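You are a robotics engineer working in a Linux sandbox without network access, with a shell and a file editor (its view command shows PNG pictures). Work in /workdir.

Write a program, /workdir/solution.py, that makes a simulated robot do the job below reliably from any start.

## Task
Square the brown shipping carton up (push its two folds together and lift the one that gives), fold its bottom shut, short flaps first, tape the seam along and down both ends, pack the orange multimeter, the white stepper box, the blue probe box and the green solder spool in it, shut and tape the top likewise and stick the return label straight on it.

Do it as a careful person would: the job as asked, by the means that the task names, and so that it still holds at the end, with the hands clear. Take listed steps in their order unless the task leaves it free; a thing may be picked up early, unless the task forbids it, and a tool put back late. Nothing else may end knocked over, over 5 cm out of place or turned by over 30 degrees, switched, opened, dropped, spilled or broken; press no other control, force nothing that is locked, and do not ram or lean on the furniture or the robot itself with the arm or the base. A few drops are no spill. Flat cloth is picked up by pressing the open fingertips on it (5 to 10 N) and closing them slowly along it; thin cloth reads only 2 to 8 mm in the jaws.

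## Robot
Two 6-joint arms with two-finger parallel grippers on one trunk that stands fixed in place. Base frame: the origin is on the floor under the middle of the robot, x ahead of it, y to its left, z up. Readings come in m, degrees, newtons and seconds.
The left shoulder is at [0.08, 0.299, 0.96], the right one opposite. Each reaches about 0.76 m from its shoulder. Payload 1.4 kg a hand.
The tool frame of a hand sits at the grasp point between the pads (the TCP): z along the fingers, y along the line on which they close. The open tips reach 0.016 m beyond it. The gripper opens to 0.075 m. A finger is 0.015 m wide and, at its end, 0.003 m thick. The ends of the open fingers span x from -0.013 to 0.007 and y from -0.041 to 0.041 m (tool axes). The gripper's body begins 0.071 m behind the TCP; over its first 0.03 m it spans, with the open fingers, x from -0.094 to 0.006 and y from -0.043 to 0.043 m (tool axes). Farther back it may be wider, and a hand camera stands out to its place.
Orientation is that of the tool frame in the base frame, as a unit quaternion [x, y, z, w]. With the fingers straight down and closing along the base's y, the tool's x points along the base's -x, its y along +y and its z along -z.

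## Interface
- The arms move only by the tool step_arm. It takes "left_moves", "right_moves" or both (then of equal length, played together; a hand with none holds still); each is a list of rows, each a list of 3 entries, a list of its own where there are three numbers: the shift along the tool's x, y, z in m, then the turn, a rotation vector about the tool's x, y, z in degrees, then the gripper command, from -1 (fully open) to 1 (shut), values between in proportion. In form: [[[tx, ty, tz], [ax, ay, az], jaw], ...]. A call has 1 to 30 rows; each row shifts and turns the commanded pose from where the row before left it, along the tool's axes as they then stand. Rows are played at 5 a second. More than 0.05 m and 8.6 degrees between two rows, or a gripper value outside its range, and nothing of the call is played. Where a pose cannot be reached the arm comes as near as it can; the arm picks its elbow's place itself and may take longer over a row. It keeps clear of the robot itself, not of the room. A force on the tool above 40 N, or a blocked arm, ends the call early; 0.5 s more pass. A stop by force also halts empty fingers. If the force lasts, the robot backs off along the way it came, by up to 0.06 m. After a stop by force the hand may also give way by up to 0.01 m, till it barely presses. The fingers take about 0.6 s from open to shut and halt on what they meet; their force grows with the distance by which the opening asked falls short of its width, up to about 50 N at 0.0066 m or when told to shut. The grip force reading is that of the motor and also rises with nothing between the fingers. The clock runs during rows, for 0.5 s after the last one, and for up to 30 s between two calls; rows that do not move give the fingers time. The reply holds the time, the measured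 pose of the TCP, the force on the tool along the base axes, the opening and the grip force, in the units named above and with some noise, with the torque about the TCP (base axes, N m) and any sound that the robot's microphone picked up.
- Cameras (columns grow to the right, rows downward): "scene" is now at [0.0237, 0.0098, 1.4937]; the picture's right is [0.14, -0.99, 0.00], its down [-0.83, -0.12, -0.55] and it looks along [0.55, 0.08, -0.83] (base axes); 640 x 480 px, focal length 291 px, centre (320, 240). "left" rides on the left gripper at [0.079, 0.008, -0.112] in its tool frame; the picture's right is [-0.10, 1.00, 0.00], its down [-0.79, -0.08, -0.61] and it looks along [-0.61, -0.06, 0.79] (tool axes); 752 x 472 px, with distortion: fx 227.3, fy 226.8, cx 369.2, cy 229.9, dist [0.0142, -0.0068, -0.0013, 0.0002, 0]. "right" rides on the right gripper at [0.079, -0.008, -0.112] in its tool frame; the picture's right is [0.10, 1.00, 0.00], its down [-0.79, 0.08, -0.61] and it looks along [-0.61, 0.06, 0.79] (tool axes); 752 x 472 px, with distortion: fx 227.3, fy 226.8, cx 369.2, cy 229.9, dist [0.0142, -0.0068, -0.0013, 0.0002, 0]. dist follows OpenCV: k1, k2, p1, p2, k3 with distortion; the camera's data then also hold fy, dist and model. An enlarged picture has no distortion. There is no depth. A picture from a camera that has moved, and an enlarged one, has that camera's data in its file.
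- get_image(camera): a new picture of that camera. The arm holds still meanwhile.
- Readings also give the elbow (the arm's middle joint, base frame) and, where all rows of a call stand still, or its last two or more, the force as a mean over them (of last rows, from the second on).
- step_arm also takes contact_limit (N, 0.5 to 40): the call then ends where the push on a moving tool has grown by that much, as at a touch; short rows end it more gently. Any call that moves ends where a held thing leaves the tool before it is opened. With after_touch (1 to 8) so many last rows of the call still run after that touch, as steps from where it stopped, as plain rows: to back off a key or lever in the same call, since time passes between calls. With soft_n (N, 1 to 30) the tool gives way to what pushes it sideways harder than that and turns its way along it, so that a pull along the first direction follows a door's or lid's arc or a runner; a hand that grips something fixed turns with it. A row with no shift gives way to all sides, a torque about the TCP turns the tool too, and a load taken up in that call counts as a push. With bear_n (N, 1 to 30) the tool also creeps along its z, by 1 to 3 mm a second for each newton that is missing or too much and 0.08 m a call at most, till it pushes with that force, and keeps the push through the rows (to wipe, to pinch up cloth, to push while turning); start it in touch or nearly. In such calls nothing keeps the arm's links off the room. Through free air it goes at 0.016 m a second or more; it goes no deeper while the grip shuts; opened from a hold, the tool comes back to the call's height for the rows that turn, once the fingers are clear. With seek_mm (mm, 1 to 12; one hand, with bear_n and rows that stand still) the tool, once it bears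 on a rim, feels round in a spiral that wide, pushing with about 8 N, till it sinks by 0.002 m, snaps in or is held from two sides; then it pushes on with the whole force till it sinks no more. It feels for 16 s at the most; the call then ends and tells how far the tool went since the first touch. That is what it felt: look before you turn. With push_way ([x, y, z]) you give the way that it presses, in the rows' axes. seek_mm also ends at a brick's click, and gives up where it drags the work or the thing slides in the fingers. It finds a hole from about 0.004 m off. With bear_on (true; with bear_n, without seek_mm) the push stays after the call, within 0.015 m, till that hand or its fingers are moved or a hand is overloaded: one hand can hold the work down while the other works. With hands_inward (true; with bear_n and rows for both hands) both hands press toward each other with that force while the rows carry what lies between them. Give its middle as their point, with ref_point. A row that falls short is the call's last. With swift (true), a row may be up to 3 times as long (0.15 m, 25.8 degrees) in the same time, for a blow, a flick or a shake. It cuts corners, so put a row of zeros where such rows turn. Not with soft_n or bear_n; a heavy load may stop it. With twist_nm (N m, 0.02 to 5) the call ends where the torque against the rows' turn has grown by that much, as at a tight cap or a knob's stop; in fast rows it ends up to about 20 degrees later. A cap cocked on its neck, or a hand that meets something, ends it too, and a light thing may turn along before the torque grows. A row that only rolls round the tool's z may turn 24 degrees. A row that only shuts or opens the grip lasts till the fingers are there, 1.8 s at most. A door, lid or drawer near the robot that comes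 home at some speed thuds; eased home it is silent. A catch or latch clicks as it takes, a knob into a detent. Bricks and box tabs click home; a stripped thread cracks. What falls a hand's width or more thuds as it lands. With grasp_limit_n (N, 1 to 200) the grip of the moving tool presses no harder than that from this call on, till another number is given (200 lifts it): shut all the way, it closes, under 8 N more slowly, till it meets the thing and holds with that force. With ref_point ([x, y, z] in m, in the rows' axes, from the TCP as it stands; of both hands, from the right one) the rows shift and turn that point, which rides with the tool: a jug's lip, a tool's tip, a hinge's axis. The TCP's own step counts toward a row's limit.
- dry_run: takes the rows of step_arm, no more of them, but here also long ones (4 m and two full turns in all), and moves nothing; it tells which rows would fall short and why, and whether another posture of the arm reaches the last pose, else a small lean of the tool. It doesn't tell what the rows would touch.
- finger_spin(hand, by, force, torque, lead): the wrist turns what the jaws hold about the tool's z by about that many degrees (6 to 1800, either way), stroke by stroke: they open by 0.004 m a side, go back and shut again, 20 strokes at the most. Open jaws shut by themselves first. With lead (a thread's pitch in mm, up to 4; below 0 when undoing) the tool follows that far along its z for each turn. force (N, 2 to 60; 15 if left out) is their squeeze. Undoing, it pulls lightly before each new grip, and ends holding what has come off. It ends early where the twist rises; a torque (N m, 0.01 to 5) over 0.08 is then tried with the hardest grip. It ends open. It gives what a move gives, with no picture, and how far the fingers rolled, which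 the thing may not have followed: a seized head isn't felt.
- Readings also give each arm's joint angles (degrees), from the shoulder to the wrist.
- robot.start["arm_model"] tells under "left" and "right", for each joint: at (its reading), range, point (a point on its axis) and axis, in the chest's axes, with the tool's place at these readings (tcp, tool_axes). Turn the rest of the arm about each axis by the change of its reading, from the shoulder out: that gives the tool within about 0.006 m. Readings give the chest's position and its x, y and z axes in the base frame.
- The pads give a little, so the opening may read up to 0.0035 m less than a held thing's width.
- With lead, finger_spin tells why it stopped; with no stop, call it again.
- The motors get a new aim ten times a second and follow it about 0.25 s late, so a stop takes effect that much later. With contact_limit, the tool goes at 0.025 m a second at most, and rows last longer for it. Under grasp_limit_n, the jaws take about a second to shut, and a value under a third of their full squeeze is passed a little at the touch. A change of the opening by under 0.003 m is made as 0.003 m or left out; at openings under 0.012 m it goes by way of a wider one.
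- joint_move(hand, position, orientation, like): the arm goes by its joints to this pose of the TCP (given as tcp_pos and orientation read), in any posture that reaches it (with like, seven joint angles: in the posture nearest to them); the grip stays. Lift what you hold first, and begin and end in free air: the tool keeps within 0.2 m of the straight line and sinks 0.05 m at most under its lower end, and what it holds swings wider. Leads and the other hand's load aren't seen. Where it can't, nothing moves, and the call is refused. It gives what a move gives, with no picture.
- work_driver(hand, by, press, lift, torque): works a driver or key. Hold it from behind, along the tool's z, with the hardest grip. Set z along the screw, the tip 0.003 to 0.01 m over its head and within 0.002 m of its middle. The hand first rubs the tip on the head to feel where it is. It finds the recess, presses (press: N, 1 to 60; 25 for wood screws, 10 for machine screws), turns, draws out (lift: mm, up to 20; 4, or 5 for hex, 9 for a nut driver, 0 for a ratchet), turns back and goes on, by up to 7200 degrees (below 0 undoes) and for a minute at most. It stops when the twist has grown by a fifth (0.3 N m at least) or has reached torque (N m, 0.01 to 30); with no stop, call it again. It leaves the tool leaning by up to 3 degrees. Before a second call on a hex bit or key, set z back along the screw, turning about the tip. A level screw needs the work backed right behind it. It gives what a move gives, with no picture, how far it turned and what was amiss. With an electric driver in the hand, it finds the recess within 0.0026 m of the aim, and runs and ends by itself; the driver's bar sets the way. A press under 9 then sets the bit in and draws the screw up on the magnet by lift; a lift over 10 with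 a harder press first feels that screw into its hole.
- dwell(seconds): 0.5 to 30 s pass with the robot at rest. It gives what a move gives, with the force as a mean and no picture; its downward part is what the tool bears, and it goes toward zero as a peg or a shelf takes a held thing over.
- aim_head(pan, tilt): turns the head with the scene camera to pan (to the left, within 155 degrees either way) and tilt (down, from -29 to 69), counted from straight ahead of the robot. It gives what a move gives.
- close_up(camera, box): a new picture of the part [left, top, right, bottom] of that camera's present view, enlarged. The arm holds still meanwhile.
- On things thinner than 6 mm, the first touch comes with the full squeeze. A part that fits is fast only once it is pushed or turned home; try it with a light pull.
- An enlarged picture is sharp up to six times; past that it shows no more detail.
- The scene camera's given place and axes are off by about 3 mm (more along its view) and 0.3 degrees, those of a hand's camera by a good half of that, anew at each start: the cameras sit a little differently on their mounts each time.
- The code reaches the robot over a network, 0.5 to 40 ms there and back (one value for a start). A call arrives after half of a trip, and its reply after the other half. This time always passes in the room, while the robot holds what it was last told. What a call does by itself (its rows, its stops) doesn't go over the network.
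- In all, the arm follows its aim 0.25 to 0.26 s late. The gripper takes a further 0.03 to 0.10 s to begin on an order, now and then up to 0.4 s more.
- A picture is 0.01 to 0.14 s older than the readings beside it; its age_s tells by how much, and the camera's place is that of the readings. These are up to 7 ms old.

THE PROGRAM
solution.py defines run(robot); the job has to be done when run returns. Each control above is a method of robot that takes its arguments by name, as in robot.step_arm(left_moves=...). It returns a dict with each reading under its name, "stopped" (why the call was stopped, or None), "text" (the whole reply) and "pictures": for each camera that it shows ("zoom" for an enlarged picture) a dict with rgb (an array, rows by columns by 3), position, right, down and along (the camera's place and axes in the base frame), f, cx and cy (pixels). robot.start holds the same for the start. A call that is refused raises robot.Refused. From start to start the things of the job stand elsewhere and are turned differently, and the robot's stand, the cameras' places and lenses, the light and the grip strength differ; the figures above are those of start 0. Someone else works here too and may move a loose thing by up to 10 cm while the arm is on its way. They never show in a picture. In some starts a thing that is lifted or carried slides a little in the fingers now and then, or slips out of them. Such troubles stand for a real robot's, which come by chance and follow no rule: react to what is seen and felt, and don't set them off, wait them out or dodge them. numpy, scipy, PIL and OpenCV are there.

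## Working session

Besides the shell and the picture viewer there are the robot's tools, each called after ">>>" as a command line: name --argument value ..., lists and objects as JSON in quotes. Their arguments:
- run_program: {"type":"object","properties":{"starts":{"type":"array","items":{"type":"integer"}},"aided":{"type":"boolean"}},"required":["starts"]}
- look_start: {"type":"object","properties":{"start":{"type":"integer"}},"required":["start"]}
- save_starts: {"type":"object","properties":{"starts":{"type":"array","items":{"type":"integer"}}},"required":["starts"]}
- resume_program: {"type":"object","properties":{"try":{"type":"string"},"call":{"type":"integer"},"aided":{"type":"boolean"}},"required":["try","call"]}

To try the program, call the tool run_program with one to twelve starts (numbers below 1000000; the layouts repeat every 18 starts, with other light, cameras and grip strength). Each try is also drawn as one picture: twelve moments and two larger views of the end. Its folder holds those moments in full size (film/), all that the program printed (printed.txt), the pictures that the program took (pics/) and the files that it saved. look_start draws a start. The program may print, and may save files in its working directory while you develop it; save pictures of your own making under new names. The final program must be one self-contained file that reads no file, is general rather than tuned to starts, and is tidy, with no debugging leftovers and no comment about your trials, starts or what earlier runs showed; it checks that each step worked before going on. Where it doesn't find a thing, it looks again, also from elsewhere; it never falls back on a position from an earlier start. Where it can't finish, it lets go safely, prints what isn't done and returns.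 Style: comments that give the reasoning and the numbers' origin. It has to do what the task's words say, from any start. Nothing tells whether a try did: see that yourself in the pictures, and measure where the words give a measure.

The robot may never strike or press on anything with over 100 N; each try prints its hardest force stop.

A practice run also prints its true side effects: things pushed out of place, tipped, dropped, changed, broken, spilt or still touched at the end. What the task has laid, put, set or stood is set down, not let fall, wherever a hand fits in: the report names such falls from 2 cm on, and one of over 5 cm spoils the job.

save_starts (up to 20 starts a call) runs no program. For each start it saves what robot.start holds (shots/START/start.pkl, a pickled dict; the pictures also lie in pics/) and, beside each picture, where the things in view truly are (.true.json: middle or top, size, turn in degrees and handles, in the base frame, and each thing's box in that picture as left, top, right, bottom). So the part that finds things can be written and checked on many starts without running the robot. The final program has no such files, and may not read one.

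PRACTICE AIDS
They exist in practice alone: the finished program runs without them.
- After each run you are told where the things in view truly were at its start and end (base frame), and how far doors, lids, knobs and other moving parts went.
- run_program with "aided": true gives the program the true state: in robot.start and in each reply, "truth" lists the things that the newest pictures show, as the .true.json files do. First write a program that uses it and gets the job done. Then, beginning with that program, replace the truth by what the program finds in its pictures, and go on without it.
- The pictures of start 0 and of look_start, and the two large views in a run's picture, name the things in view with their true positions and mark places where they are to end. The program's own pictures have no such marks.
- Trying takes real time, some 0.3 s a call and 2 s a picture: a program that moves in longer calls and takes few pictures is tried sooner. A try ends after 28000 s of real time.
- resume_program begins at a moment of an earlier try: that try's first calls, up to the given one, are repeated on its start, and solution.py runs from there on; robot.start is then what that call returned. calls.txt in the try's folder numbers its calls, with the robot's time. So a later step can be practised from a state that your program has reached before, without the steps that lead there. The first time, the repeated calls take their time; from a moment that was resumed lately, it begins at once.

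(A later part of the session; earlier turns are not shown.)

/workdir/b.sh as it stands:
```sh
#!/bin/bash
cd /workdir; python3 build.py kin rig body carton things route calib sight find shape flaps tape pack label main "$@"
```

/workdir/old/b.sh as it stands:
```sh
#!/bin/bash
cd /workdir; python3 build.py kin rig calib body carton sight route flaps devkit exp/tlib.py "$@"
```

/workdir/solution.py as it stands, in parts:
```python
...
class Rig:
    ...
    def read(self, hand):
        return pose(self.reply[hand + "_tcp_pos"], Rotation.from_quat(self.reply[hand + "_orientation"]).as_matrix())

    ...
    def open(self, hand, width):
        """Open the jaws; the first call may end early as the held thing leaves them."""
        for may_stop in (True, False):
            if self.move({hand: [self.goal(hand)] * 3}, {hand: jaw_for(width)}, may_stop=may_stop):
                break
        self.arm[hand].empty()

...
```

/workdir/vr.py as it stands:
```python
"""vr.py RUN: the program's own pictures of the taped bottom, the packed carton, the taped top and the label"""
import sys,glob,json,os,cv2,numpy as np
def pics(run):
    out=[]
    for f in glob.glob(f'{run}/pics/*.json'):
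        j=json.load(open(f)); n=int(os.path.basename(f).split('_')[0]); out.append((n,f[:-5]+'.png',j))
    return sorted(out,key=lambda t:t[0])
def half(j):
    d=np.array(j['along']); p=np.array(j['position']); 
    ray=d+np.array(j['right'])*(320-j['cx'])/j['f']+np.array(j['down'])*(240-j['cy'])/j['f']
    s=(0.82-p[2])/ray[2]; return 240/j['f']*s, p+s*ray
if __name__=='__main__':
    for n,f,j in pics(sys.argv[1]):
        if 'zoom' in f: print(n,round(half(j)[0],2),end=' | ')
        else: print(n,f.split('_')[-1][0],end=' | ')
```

```bash
cd /workdir && ./b.sh && cp solution.py old/plain_e.py && wc -l solution.py && python3 -c "import ast;ast.parse(open('solution.py').read())" && awk 'length>140' solution.py | wc -l && cat src/pack.py
```

```text
2677 solution.py
0
from tape import *

# ---- Packing ---------------------------------------------------------------------------------------------------------

# Each item's place on the carton's floor (x, y), the sideways lean that keeps the hand off the flaps there, and the
# height from which it is let go so that the jaws have room to open.
SPOTS = {"multimeter": (0.034, 0.038, 20, 0.011), "stepper box": (-0.02, 0.04, -2, 0.01),
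         "probe box": (0.036, -0.062, 18, 0.013), "spool": (-0.018, -0.042, 0, 0.012)}
# The hand fits into the carton only if it holds the item leaning away from its camera by about this much.
PACKING_LEANS = (-14, -12, -17)
GRASP_DEPTH = 0.014
# The probe box is taken this far from its middle so that it can reach the carton's end.
OFF_MIDDLE = {"probe box": 0.018}


def item_grasp(item, how):
    turn, lean, side, off_middle = how
    frame = item.T @ pose(R=rot(UP, turn))
    return leaning(frame, apply(frame, (0, -off_middle, item.size[2] - GRASP_DEPTH)), lean, side)


def packing_grasps(item):
    turns = range(0, 360, item.turns or 20)
    return list(product(turns, PACKING_LEANS, (0,), (OFF_MIDDLE.get(item.name, 0),)))


def opening_for(item):
    return min(MAX_OPENING, item.size[0] + 0.02)


def lifting(T):
    return [shifted(backed(T, back), 0.008 * UP) for back in (0, 0.02, 0.04, 0.065)]


def best_grasp(rig, hand, item, grasps, opening):
    ways = [(0.1 * abs(how[1] - grasps[0][1]) + 0.5 * abs(how[2]) + 100 * abs(how[3]), hand,
             [item_grasp(item, how), *lifting(item_grasp(item, how))], how) for how in grasps]
    return best_way(rig, ways, opening, skip=(item.name, "table"))


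def choose_grasp(rig, hand, item):
    """One that is fit for packing if there is room for it, or else any other."""
    spare = 0.25 * item.size[1] * bool(item.turns)
    others = product(range(0, 360, item.turns or 20), (0, 10, 20, 30, 40, -20, -30), (0, -8, 8, -15, 15), {0, spare, -spare})
    for grasps in (packing_grasps(item), list(others)):
        if how := best_grasp(rig, hand, item, grasps, opening_for(item)):
            return how
    raise Failed("the %s cannot be reached" % item.name)


def take_item(rig, hand, name):
    """Pick the item up. Gives it with the grasp."""
    item, how = go_down_on(rig, hand, name, partial(choose_grasp, rig, hand), item_grasp, opening_for(rig.world[name]))
    T = item_grasp(item, how)
    need(abs(rig.shut(hand) - item.size[0]) < 0.005, "the %s hand has missed the %s" % (hand, name))
    rig.arm[hand].hold(name, item.blocks(), T)
    rig.carried = item, how
    del rig.world[name]
    rig.move({hand: lifting(T)}, speed=0.015)
    return item, how


def still_held(rig, hand, item):
    need(abs(rig.width(hand) - item.size[0]) < 0.005, "the %s has slipped out" % item.name)


def ready_place(rig, hand, item, how, reserved=()):
    """A place for the held item, off the reserved blocks, where it can be taken with a grasp that is fit for packing."""
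    ways, others = [], on_top(rig.world)
    for x, y, yaw in product(np.arange(0.3, 0.61, 0.025), np.arange(0.17, 0.5, 0.025), range(0, 360, 30)):
        moved = replace(item, x=x, y=SIDE[hand] * y, yaw=yaw)
        if on_table(rig, x, moved.y, 0.035) and apart(moved, others) > 0.015 and (not reserved or apart(moved, reserved) > 0.03):
            T = item_grasp(moved, how)
            ways.append((20 * np.hypot(x - item.x, moved.y - item.y), hand, [T, shifted(T, 0.05 * UP), backed(T, 0.06)], moved))
    while moved := best_way(rig, ways, opening_for(item), skip=("table",)):
        # Jaws that are wider than need be leave some room for the error in setting it down.
        if best_grasp(rig, hand, moved, packing_grasps(item), opening_for(item) + 0.012):
            return moved
        ways = [way for way in ways if not same_place(way[-1], moved, 0.001, 1 if item.turns else 360)]


def lay_ready(rig, hand, item, how, reserved=()):
    """Set the held item down in such a place, or else where it was."""
    moved = ready_place(rig, hand, item, how, reserved) or item
    T = item_grasp(moved, how)
    travel(rig, hand, shifted(T, 0.05 * UP), speed=0.03)
    still_held(rig, hand, item)
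    rig.reach({hand: shifted(T, 0.002 * UP)}, speed=0.015)
    rig.open(hand, item.size[0] + 0.012)
    rig.world[item.name] = moved
    rig.move({hand: backed(T, 0.06)})


def lay_gun_ready(rig):
    """If the spool takes the only room that there is for the gun, it is set aside first."""
    if not (rest := gun_rest(rig)):
        rest = gun_rest(rig, "spool")
        need(rest, "there is no free place for the tape gun")
        lay_ready(rig, "right", *take_item(rig, "right", "spool"), rest.blocks() + carton_places(rig))
        park(rig, "right")
    take_gun(rig, CARRY_GRASP)
    put_gun(rig, rest)
    need(rig.world["gun"] is not rig.carried[0], "the tape gun's place has been taken")


def way_in(box, item, lean):
    """From high over the carton to the item's place. The hand is longer than the carton is wide and its plate is
    as wide, so it comes in lengthwise, leaning towards the robot at first to stay within the arm's reach."""
    x, y, side, drop = SPOTS[item.name]
    end = np.sign(y)
    y -= end * OFF_MIDDLE.get(item.name, 0)
    z, over = 2 * CARD + item.size[2] - GRASP_DEPTH + drop, end * min(abs(y), 0.045)
    stations = ((0.02, over, 0.235, 32), (0.02, over, 0.18, 24), (0.015, over, 0.135, max(side, 14)),
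                (0.7 * x, y, 0.085, side + 3), (x, y, z + 0.025, side), (x, y, z, side))
    frame = box.T @ pose(R=rot(UP, 90 - 90 * end))
    return [leaning(frame, apply(box.T, (x, y, z - WALL)), lean, -end * side) for x, y, z, side in stations]


def set_down(rig, hand, item, above, place, aside):
    """Lower the item and let it go. If it lands on a neighbour, it is tried a little further aside."""
    for shift in (0.0, 0.005, 0.01):
        rig.reach({hand: shifted(above, shift * aside)}, speed=0.01, turn=4)
        rig.move({hand: [shifted(place, shift * aside)] * 3}, speed=0.006)
        if rig.miss(hand)[2] < 0.009:
            break
    still_held(rig, hand, item)
    for extra in (0.01, 0.02):
        rig.open(hand, min(MAX_OPENING, item.size[0] + extra))
        rig.move({hand: shifted(above, shift * aside)}, speed=0.008)
        # A tilted item may stick between the open jaws.
        if rig.shut(hand) < 0.005:
            return
        rig.move({hand: shifted(place, shift * aside + 0.008 * UP)}, speed=0.006)
    raise Failed("the %s sticks in the hand" % item.name)


def turn_open_carton(rig, place):
    box = see_carton(rig)
    if abs(box.yaw - place["yaw"]) > 6 or np.hypot(box.x - place["x"], box.y - place["y"]) > 0.015:
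        pinch(rig, "left", lambda box: leaning(box.T, box.on_flap("near", 0, 0.048), 20), (0, 0, 0.06))
        slide(rig, "left", place)
        let_go(rig, "left", 0.06 * UP)
        park(rig, "left")
        see_carton(rig)


def shows_inside(rig, name):
    """Whether a good part of the item's colour shows in the open carton, as a hand's camera sees it from above."""
    item, box = Item(0, 0, 0, name, ITEMS[name]), see_carton(rig)
    hand = "left" if box.yaw < 0 else "right"
    travel(rig, hand, leaning(box.T @ pose(R=rot(UP, 90 - 90 * SIDE[hand])), apply(box.T, (0.02, 0, 0.13)), 0, -SIDE[hand] * 28), OPEN)
    cam = rig.look(hand)
    park(rig, hand)
    view = top_view(cam, (box.x, box.y, TABLE + 0.035), 0.14, 0.001)
    tinted = tint(rig, view, item.colour, 0.001)[painted(view, [(patch(box.T, 0.035 - WALL, 2 * HALF_W, 2 * HALF_L), 1)])]
    # The least of them, the spool's rim, has some 1000 square millimetres.
    return np.sum(tinted > max(0, np.median(tinted)) + 0.35) > 400


def pack(rig, name):
    """Take the item with the hand on its side, and set it down in its place in the carton."""
    try:
        hand = "left" if find(rig, name).y > 0 else "right"
    except Failed:
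        need(shows_inside(rig, name), "the %s is nowhere to be seen" % name)
        print("the %s has fallen into the carton" % name)
        return
    # The carton's length has to lie across the arm for the wrist to turn either way in it.
    turn_open_carton(rig, work_place(rig, -0.005, 0.015, -37.0 * SIDE[hand]))
    item, how = take_item(rig, hand, name)
    if how not in packing_grasps(item):
        lay_ready(rig, hand, item, how)
        item, how = take_item(rig, hand, name)
        need(how in packing_grasps(item), "the %s cannot be held as the carton needs it" % name)
    box = hover(rig, lambda box: {hand: (way_in(box, item, how[1])[0], 0.0)})
    path = way_in(box, item, how[1])
    still_held(rig, hand, item)
    rig.reach({hand: path[1]}, speed=0.015)
    rig.move({hand: path[2:4]}, speed=0.012, turn=4)
    set_down(rig, hand, item, *path[4:], box.way(x=np.sign(SPOTS[name][0])))
    rig.move({hand: path[-3::-1]}, speed=0.015, turn=5)
    park(rig, hand)
```

```bash
cd /workdir && cat src/main.py && sed -n 50,80p src/label.py
```

```text
from label import *

# ---- The job ---------------------------------------------------------------------------------------------------------


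def touch_table(rig):
    """The cameras leave the heights a few millimetres off: each hand feels for the table near the carton."""
    heights = {}
    for hand in HANDS:
        def finger(x, y, z):
            return tool((x, y, TABLE + z), (0.2, 0, -1))

        places = [(x, SIDE[hand] * y) for x, y in product(np.arange(0.3, 0.6, 0.025), np.arange(0, 0.45, 0.025))
                  if on_table(rig, x, SIDE[hand] * y, 0.02)]
        ways = [(30 * np.hypot(x - 0.45, y), hand, [finger(x, y, 0)], (x, y)) for x, y in places]
        place = best_way(rig, ways, skip=("table",), enough=(12, 0.02))
        need(place, "the %s hand finds no bare table" % hand)
        travel(rig, hand, finger(*place, 0.05), SHUT)
        rig.reach({hand: finger(*place, 0.012)})
        rig.move({hand: [finger(*place, -0.008)] * 2}, speed=0.003, push={hand: -3 * UP})
        heights[hand] = apply(rig.at(hand), TIP)[2] - TABLE
        rig.move({hand: finger(*place, 0.05)}, push={hand: NO_PUSH})
        park(rig, hand)
    mean = np.mean(list(heights.values()))
    rig.shift_frame(-mean * UP)
    for hand, height in heights.items():
        rig.arm[hand].base = rig.arm[hand].base + (mean - height) * UP


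def get_bearings(rig):
    """Aim the head so that it sees the whole table, and calibrate the arms against it."""
    for hand in HANDS:
        rig.swing(hand, parked(hand))
    rig.reply, rig.head_mount = rig.robot.aim_head(pan=0, tilt=52), np.eye(4)
    rig.overview = rig.look("scene")
    tiles = [look_at(rig, point, 0.29) for point in ((0.62, 0.36, 0.78), (0.62, 0.05, 0.8), (0.62, -0.3, 0.78))]
    need(calibrate(rig, tiles, survey(rig)) < 1, "the cameras and the arms do not agree")


def find_all(rig):
    """The table, the leaflet behind it (to keep clear of), and the things of the job."""
    rig.overview = rig.look("scene")
    survey_table(rig)
    leaflet = find_anywhere(rig, "leaflet", Leaflet(0, 0, 0), lambda x, y: on_table(rig, x, y, 0.25), 15)
    # Its drawings have the carton's colour, and the shade at its foot looks like a cut edge of the card.
    drawings = (tint(rig, rig.overview, "card", None) > 0) & painted(rig.overview, [(leaflet.blocks()[0], 1)])
    rig.drawings = grown(drawings | painted(rig.overview, leaflet.marks()), 1)
    find_anywhere(rig, "carton", Carton(0, 0, 0, FLAT, lying=True), lambda x, y: on_table(rig, x, y, 0.03), 45)
    for name in ("gun", "feeder", *ITEMS):
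        find(rig, name)
    # The carton is worked on as near as lets it stand wholly on the table, and a little to the right for the gun's sake.
    rig.place = np.clip(rig.table_edge + 0.125, 0.445, 0.47), -0.03


def clear_hands(rig):
    """After a mishap: let go of the carton, set down what is carried, and take both hands away."""
    for hand in HANDS:
        arm = rig.arm[hand]
        if arm.held in ("gun", *ITEMS) and rig.width(hand) < 0.01:
            arm.empty()
        if not np.allclose(rig.goal(hand), parked(hand), atol=0.01):
            rig.press({hand: NO_PUSH}, may_stop=True)
            if arm.jaw == SHUT and not arm.held and rig.width(hand) > 0.001:
                rig.open(hand, min(MAX_OPENING, rig.width(hand) + 0.02))
            draw_back(rig, hand, 0.06 * UP - 0.04 * rig.goal(hand)[:3, 2], speed=0.012, may_stop=True)
    for hand in sorted(HANDS, key=lambda hand: bool(rig.arm[hand].held)):
        if rig.arm[hand].held == "gun":
            put_gun(rig)
        elif rig.arm[hand].held in ITEMS:
            lay_ready(rig, hand, *rig.carried)
        park(rig, hand)


def give_up(rig):
    """Whatever could not be put away is lowered, over the place that it came from if need be, until it rests."""
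    for hand in HANDS:
        if rig.arm[hand].held in ("gun", *ITEMS):
            with suppress(Failed, rig.robot.Refused):
                if not on_table(rig, *rig.goal(hand)[:2, 3], 0.05):
                    rig.move({hand: shifted(rig.goal(hand), (rig.carried[0].T - rig.goal(hand))[:3, 3] * (1, 1, 0))}, speed=0.01)
                while rig.miss(hand)[2] < 0.012 and rig.goal(hand)[2, 3] > TABLE:
                    rig.move({hand: [shifted(rig.goal(hand), -0.01 * UP)] * 2})
                rig.open(hand, MAX_OPENING)
                rig.move({hand: backed(rig.goal(hand), 0.08)})


def shut_top_short_flaps(rig):
    if rig.world["carton"].left < 45:
        turn_open_carton(rig, work_place(rig, -0.015, 0.03, 0.0))
    shut_short_flaps(rig)


def job():
    """The steps in the task's order. The bottom is worked on while it is uppermost."""
    def shutting(end):
        return [("crease the %s's long flaps" % end, shut_long_flaps), ("tape the " + end, tape_seam)]

    return [("feel for the table", touch_table), ("square the carton up", square_up), ("stand the carton up, bottom on top", stand_up),
            ("lay the tape gun ready", lay_gun_ready), ("fold the bottom's short flaps", shut_short_flaps), *shutting("bottom"),
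            ("tip the carton over", tip_over), ("stand the carton on its bottom", stand_up),
            *[("pack the " + name, partial(pack, name=name)) for name in ITEMS],
            ("fold the top's short flaps", shut_top_short_flaps), *shutting("top"),
            ("lay the label on", lay_label), ("press the label down", press_label), ("put the tape gun back", put_gun_back)]


def attempt(rig, name, step, tries=4):
    """Every step starts from what it sees, so after a mishap it can simply be begun again."""
    for left in reversed(range(tries)):
        try:
            look_round(rig)
            return step(rig)
        except Failed as mishap:
            print("could not %s: %s" % (name, mishap))
            clear_hands(rig)
            if not left:
                raise


def run(robot):
    rig, steps = Rig(robot), [("calibrate the arms", get_bearings), ("find the things", find_all), *job()]
    try:
        while steps:
            attempt(rig, *steps[0])
            del steps[0]
        print("done")
    except (Failed, robot.Refused) as reason:
        give_up(rig)
        print("stopped because %s; not done: %s" % (reason, "; ".join(name for name, _ in steps)))


def take_label(rig):
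    """Pinch the end that juts out of the feeder and peel the label off upwards."""
    def path(feeder, pitch, side):
        # The open jaws come in with the free end midway between them. They shut 7 mm higher, where their middle plane
        # passes through the peel bar, about which that end bends.
        stations = [(LABEL_TIP + 0.03, 0.0), (LABEL_TIP, 0.0), (LABEL_TIP, 0.007), (0.054, 0.02), (0.07, 0.045), (0.075, 0.09)]
        return [flat_hand(feeder.T, back, up, pitch, side) for back, up in stations]

    def before(feeder):
        ways = [(0.5 * (pitch - LABEL_PITCH) + side, "left", path(feeder, pitch, side), (pitch, side))
                for pitch, side in product(range(LABEL_PITCH, 44, 3), (-1, 1))]
        chosen.append(best_way(rig, ways, 0.04, skip=("feeder",), enough=(8, 0.012)))
        need(chosen[-1], "the label cannot be reached")
        return shifted(path(feeder, *chosen[-1])[0], 0.02 * UP)

    chosen = []
    find(rig, "feeder")
    poses = path(come_over(rig, "left", "feeder", before, 0.04), *chosen[-1])
    rig.reach({"left": poses[0]}, speed=0.015)
    rig.reach({"left": poses[1:3]}, speed=0.008)
    rig.shut("left")
    rig.move({"left": poses[3:]}, speed=0.006)
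    rig.label_side = chosen[-1][1]
    hanging = Block("label", pose((0.004, 0, -0.03), rot(LEFT, 35)), (0.1, LABEL_WIDTH, 0.01))
    rig.arm["left"].hold("label", [hanging], flat_hand(np.eye(4), LABEL_TIP, 0, LABEL_PITCH, rig.label_side))


def see_held_label(rig):
    """Where the label's middle is from where a true grasp would have it."""
```

>>> run_program --starts '[72,76]'

```text
start 72: the program ran to its end; ended at 2104 s after 1002 calls; force stops 0; side effects: none; picture: runs/173_start72/film.png
truly, at the start (base frame, m): brown shipping carton middle [0.487, 0.125, 0.742], turned -90.0 degrees; orange multimeter middle [0.372, 0.333, 0.755], turned 164.0 degrees; brown shipping carton inside top [0.447, 0.125, 0.818], turned -90.0 degrees; white stepper box middle [0.362, 0.445, 0.759], turned -40.0 degrees; blue probe box middle [0.495, 0.316, 0.752], turned -167.0 degrees; green solder spool middle [0.492, -0.36, 0.754], turned -75.0 degrees; return label middle [0.597, 0.36, 0.815], turned -90.0 degrees; brown shipping carton back bottom flap middle [0.403, -0.025, 0.751], turned to 0.0 degrees (shut 90.0, open 0.0); brown shipping carton front bottom flap middle [0.403, 0.125, 0.742], turned to 0.0 degrees (shut 90.0, open 0.0); brown shipping carton back wall middle [0.487, -0.025, 0.751], turned to 178.0 degrees (shut 90.0, open 0.0); brown shipping carton left bottom flap middle [0.407, 0.16, 0.748], turned to 0.0 degrees (shut 90.0, open 0.0); white sleeve middle [0.399, 0.586, 0.762], turned 90.0 degrees; brown shipping carton left wall middle [0.487, 0.16, 0.748], turned to 2.0 degrees (shut 90.0, open 0.0); white sleeve middle [0.399, 0.612, 0.762], turned 90.0 degrees; brown shipping carton back top flap middle [0.571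, -0.025, 0.751], turned to 0.0 degrees (shut 90.0, open 0.0); label feeder middle [0.623, 0.36, 0.777], turned -90.0 degrees
truly, at the end (base frame, m): blue probe box middle [0.534, -0.03, 0.759], turned 54.0 degrees; return label middle [0.47, -0.005, 0.835], turned -125.0 degrees; white sleeve middle [0.399, 0.586, 0.762], turned 90.0 degrees; white sleeve middle [0.399, 0.612, 0.762], turned 90.0 degrees; digit tube middle [0.457, -0.565, 0.778], turned -104.0 degrees; white sleeve middle [0.399, 0.638, 0.762], turned 90.0 degrees; digit tube middle [0.457, -0.519, 0.778], turned -82.0 degrees; digit tube middle [0.457, -0.611, 0.778], turned -65.0 degrees; white sleeve middle [0.399, 0.664, 0.762], turned 90.0 degrees; ball castor middle [0.444, 0.625, 0.765], turned -90.0 degrees; red thumb nut middle [0.358, 0.734, 0.746], turned -90.0 degrees; digit tube middle [0.509, -0.565, 0.778], turned -78.0 degrees; digit tube middle [0.509, -0.519, 0.778], turned -95.0 degrees; digit tube middle [0.509, -0.611, 0.778], turned -118.0 degrees; tube rack middle [0.483, -0.565, 0.748], turned -90.0 degrees; lithium cell middle [0.488, 0.625, 0.759], turned -90.0 degrees
truly, parts that move: brown shipping carton back bottom flap turns from 90 (shut) to 0 (open) degrees: 0 at the start, -8.7 to 90.3 on the way, 90 at the end; brown shipping carton front bottom flap turns from 90 (shut) to 0 (open) degrees: 0 at the start, -4.5 to 90.3 on the way, 90 at the end; brown shipping carton back wall turns from 90 (shut) to 0 (open) degrees: 178 at the start, 45 to 178 on the way, 92 at the end; brown shipping carton left bottom flap turns from 90 (shut) to 0 (open) degrees: 0 at the start, 0 to 128.8 on the way, 89.7 at the end; brown shipping carton left wall turns from 90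 (shut) to 0 (open) degrees: 2 at the start, 2 to 135 on the way, 88 at the end; brown shipping carton back top flap turns from 90 (shut) to 0 (open) degrees: 0 at the start, -2.3 to 90.3 on the way, 89.9 at the end; brown shipping carton left top flap turns from 90 (shut) to 0 (open) degrees: 0 at the start, 0 to 115.4 on the way, 89.7 at the end; brown shipping carton front top flap turns from 90 (shut) to 0 (open) degrees: 0 at the start, -10.4 to 90.3 on the way, 90.1 at the end
the label is 0.4 degrees off the seam
done

start 76: the program ran to its end; ended at 2120 s after 986 calls; force stops 0; side effects: none; picture: runs/173_start76/film.png
truly, at the start (base frame, m): brown shipping carton middle [0.468, 0.128, 0.742], turned -78.0 degrees; orange multimeter middle [0.406, 0.39, 0.755], turned 167.0 degrees; brown shipping carton inside top [0.43, 0.12, 0.818], turned -78.0 degrees; white stepper box middle [0.376, 0.506, 0.759], turned -147.0 degrees; blue probe box middle [0.531, 0.438, 0.752], turned -86.0 degrees; green solder spool middle [0.371, -0.354, 0.754], turned -171.0 degrees; return label middle [0.637, 0.428, 0.815], turned -111.0 degrees; brown shipping carton back bottom flap middle [0.417, -0.036, 0.751], turned to 0.0 degrees (shut 90.0, open 0.0); white sleeve middle [0.399, 0.636, 0.762], turned 90.0 degrees; white sleeve middle [0.399, 0.662, 0.762], turned 90.0 degrees; brown shipping carton front bottom flap middle [0.386, 0.111, 0.742], turned to 0.0 degrees (shut 90.0, open 0.0); white sleeve middle [0.399, 0.688, 0.762], turned 90.0 degrees; brown shipping carton left bottom flap middle [0.383, 0.146, 0.748], turned to 0.0 degrees (shut 90.0, open 0.0); white sleeve middle [0.399, 0.714, 0.762], turned 90.0 degrees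; ball castor middle [0.444, 0.675, 0.765], turned -90.0 degrees; red thumb nut middle [0.358, 0.784, 0.746], turned -90.0 degrees
truly, at the end (base frame, m): brown shipping carton middle [0.492, 0.032, 0.787], turned -35.0 degrees; blue probe box middle [0.524, -0.037, 0.759], turned -126.0 degrees; return label middle [0.465, -0.012, 0.835], turned -126.0 degrees; digit tube middle [0.457, -0.561, 0.778], turned -65.0 degrees; white sleeve middle [0.399, 0.636, 0.762], turned 90.0 degrees; digit tube middle [0.457, -0.515, 0.778], turned -104.0 degrees; white sleeve middle [0.399, 0.662, 0.762], turned 90.0 degrees; digit tube middle [0.457, -0.469, 0.778], turned -82.0 degrees; white sleeve middle [0.399, 0.688, 0.762], turned 90.0 degrees; white sleeve middle [0.399, 0.714, 0.762], turned 90.0 degrees; ball castor middle [0.444, 0.675, 0.765], turned -90.0 degrees; digit tube middle [0.509, -0.561, 0.778], turned -118.0 degrees; digit tube middle [0.509, -0.515, 0.778], turned -78.0 degrees; tube rack middle [0.483, -0.515, 0.748], turned -90.0 degrees; digit tube middle [0.509, -0.469, 0.778], turned -95.0 degrees; red thumb nut middle [0.358, 0.784, 0.746], turned -90.0 degrees
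truly, parts that move: brown shipping carton back bottom flap turns from 90 (shut) to 0 (open) degrees: 0 at the start, -8.8 to 90.3 on the way, 90 at the end; brown shipping carton front bottom flap turns from 90 (shut) to 0 (open) degrees: 0 at the start, -13 to 90.3 on the way, 90 at the end; brown shipping carton left bottom flap turns from 90 (shut) to 0 (open) degrees: 0 at the start, 0 to 127.7 on the way, 89.7 at the end; brown shipping carton back wall turns from 90 (shut) to 0 (open) degrees: 178 at the start, 45 to 178 on the way, 92.5 at the end; brown shipping carton left wall turns from 90 (shut) to 0 (open) degrees: 2 at the start, 2 to 135 on the way, 87.5 at the end; brown shipping carton back top flap turns from 90 (shut) to 0 (open) degrees: 0 at the start, -2.3 to 90.2 on the way, 89.7 at the end; brown shipping carton left top flap turns from 90 (shut) to 0 (open) degrees: 0 at the start, 0 to 114.7 on the way, 89.8 at the end; brown shipping carton front top flap turns from 90 (shut) to 0 (open) degrees: 0 at the start, -9.2 to 90.3 on the way, 90.1 at the end
the label is 1.1 degrees off the seam
done
```

```bash
cd /workdir && cmp solution.py old/plain_e.py && echo same && cat runs/173_start72/printed.txt runs/173_start76/printed.txt && python3 vv.py runs/173_start72 runs/173_start76 runs/172_start71 runs/172_start73 runs/172_start74 runs/172_start75
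```

```text
same
the label is 0.4 degrees off the seam
done
the label is 1.1 degrees off the seam
done
```

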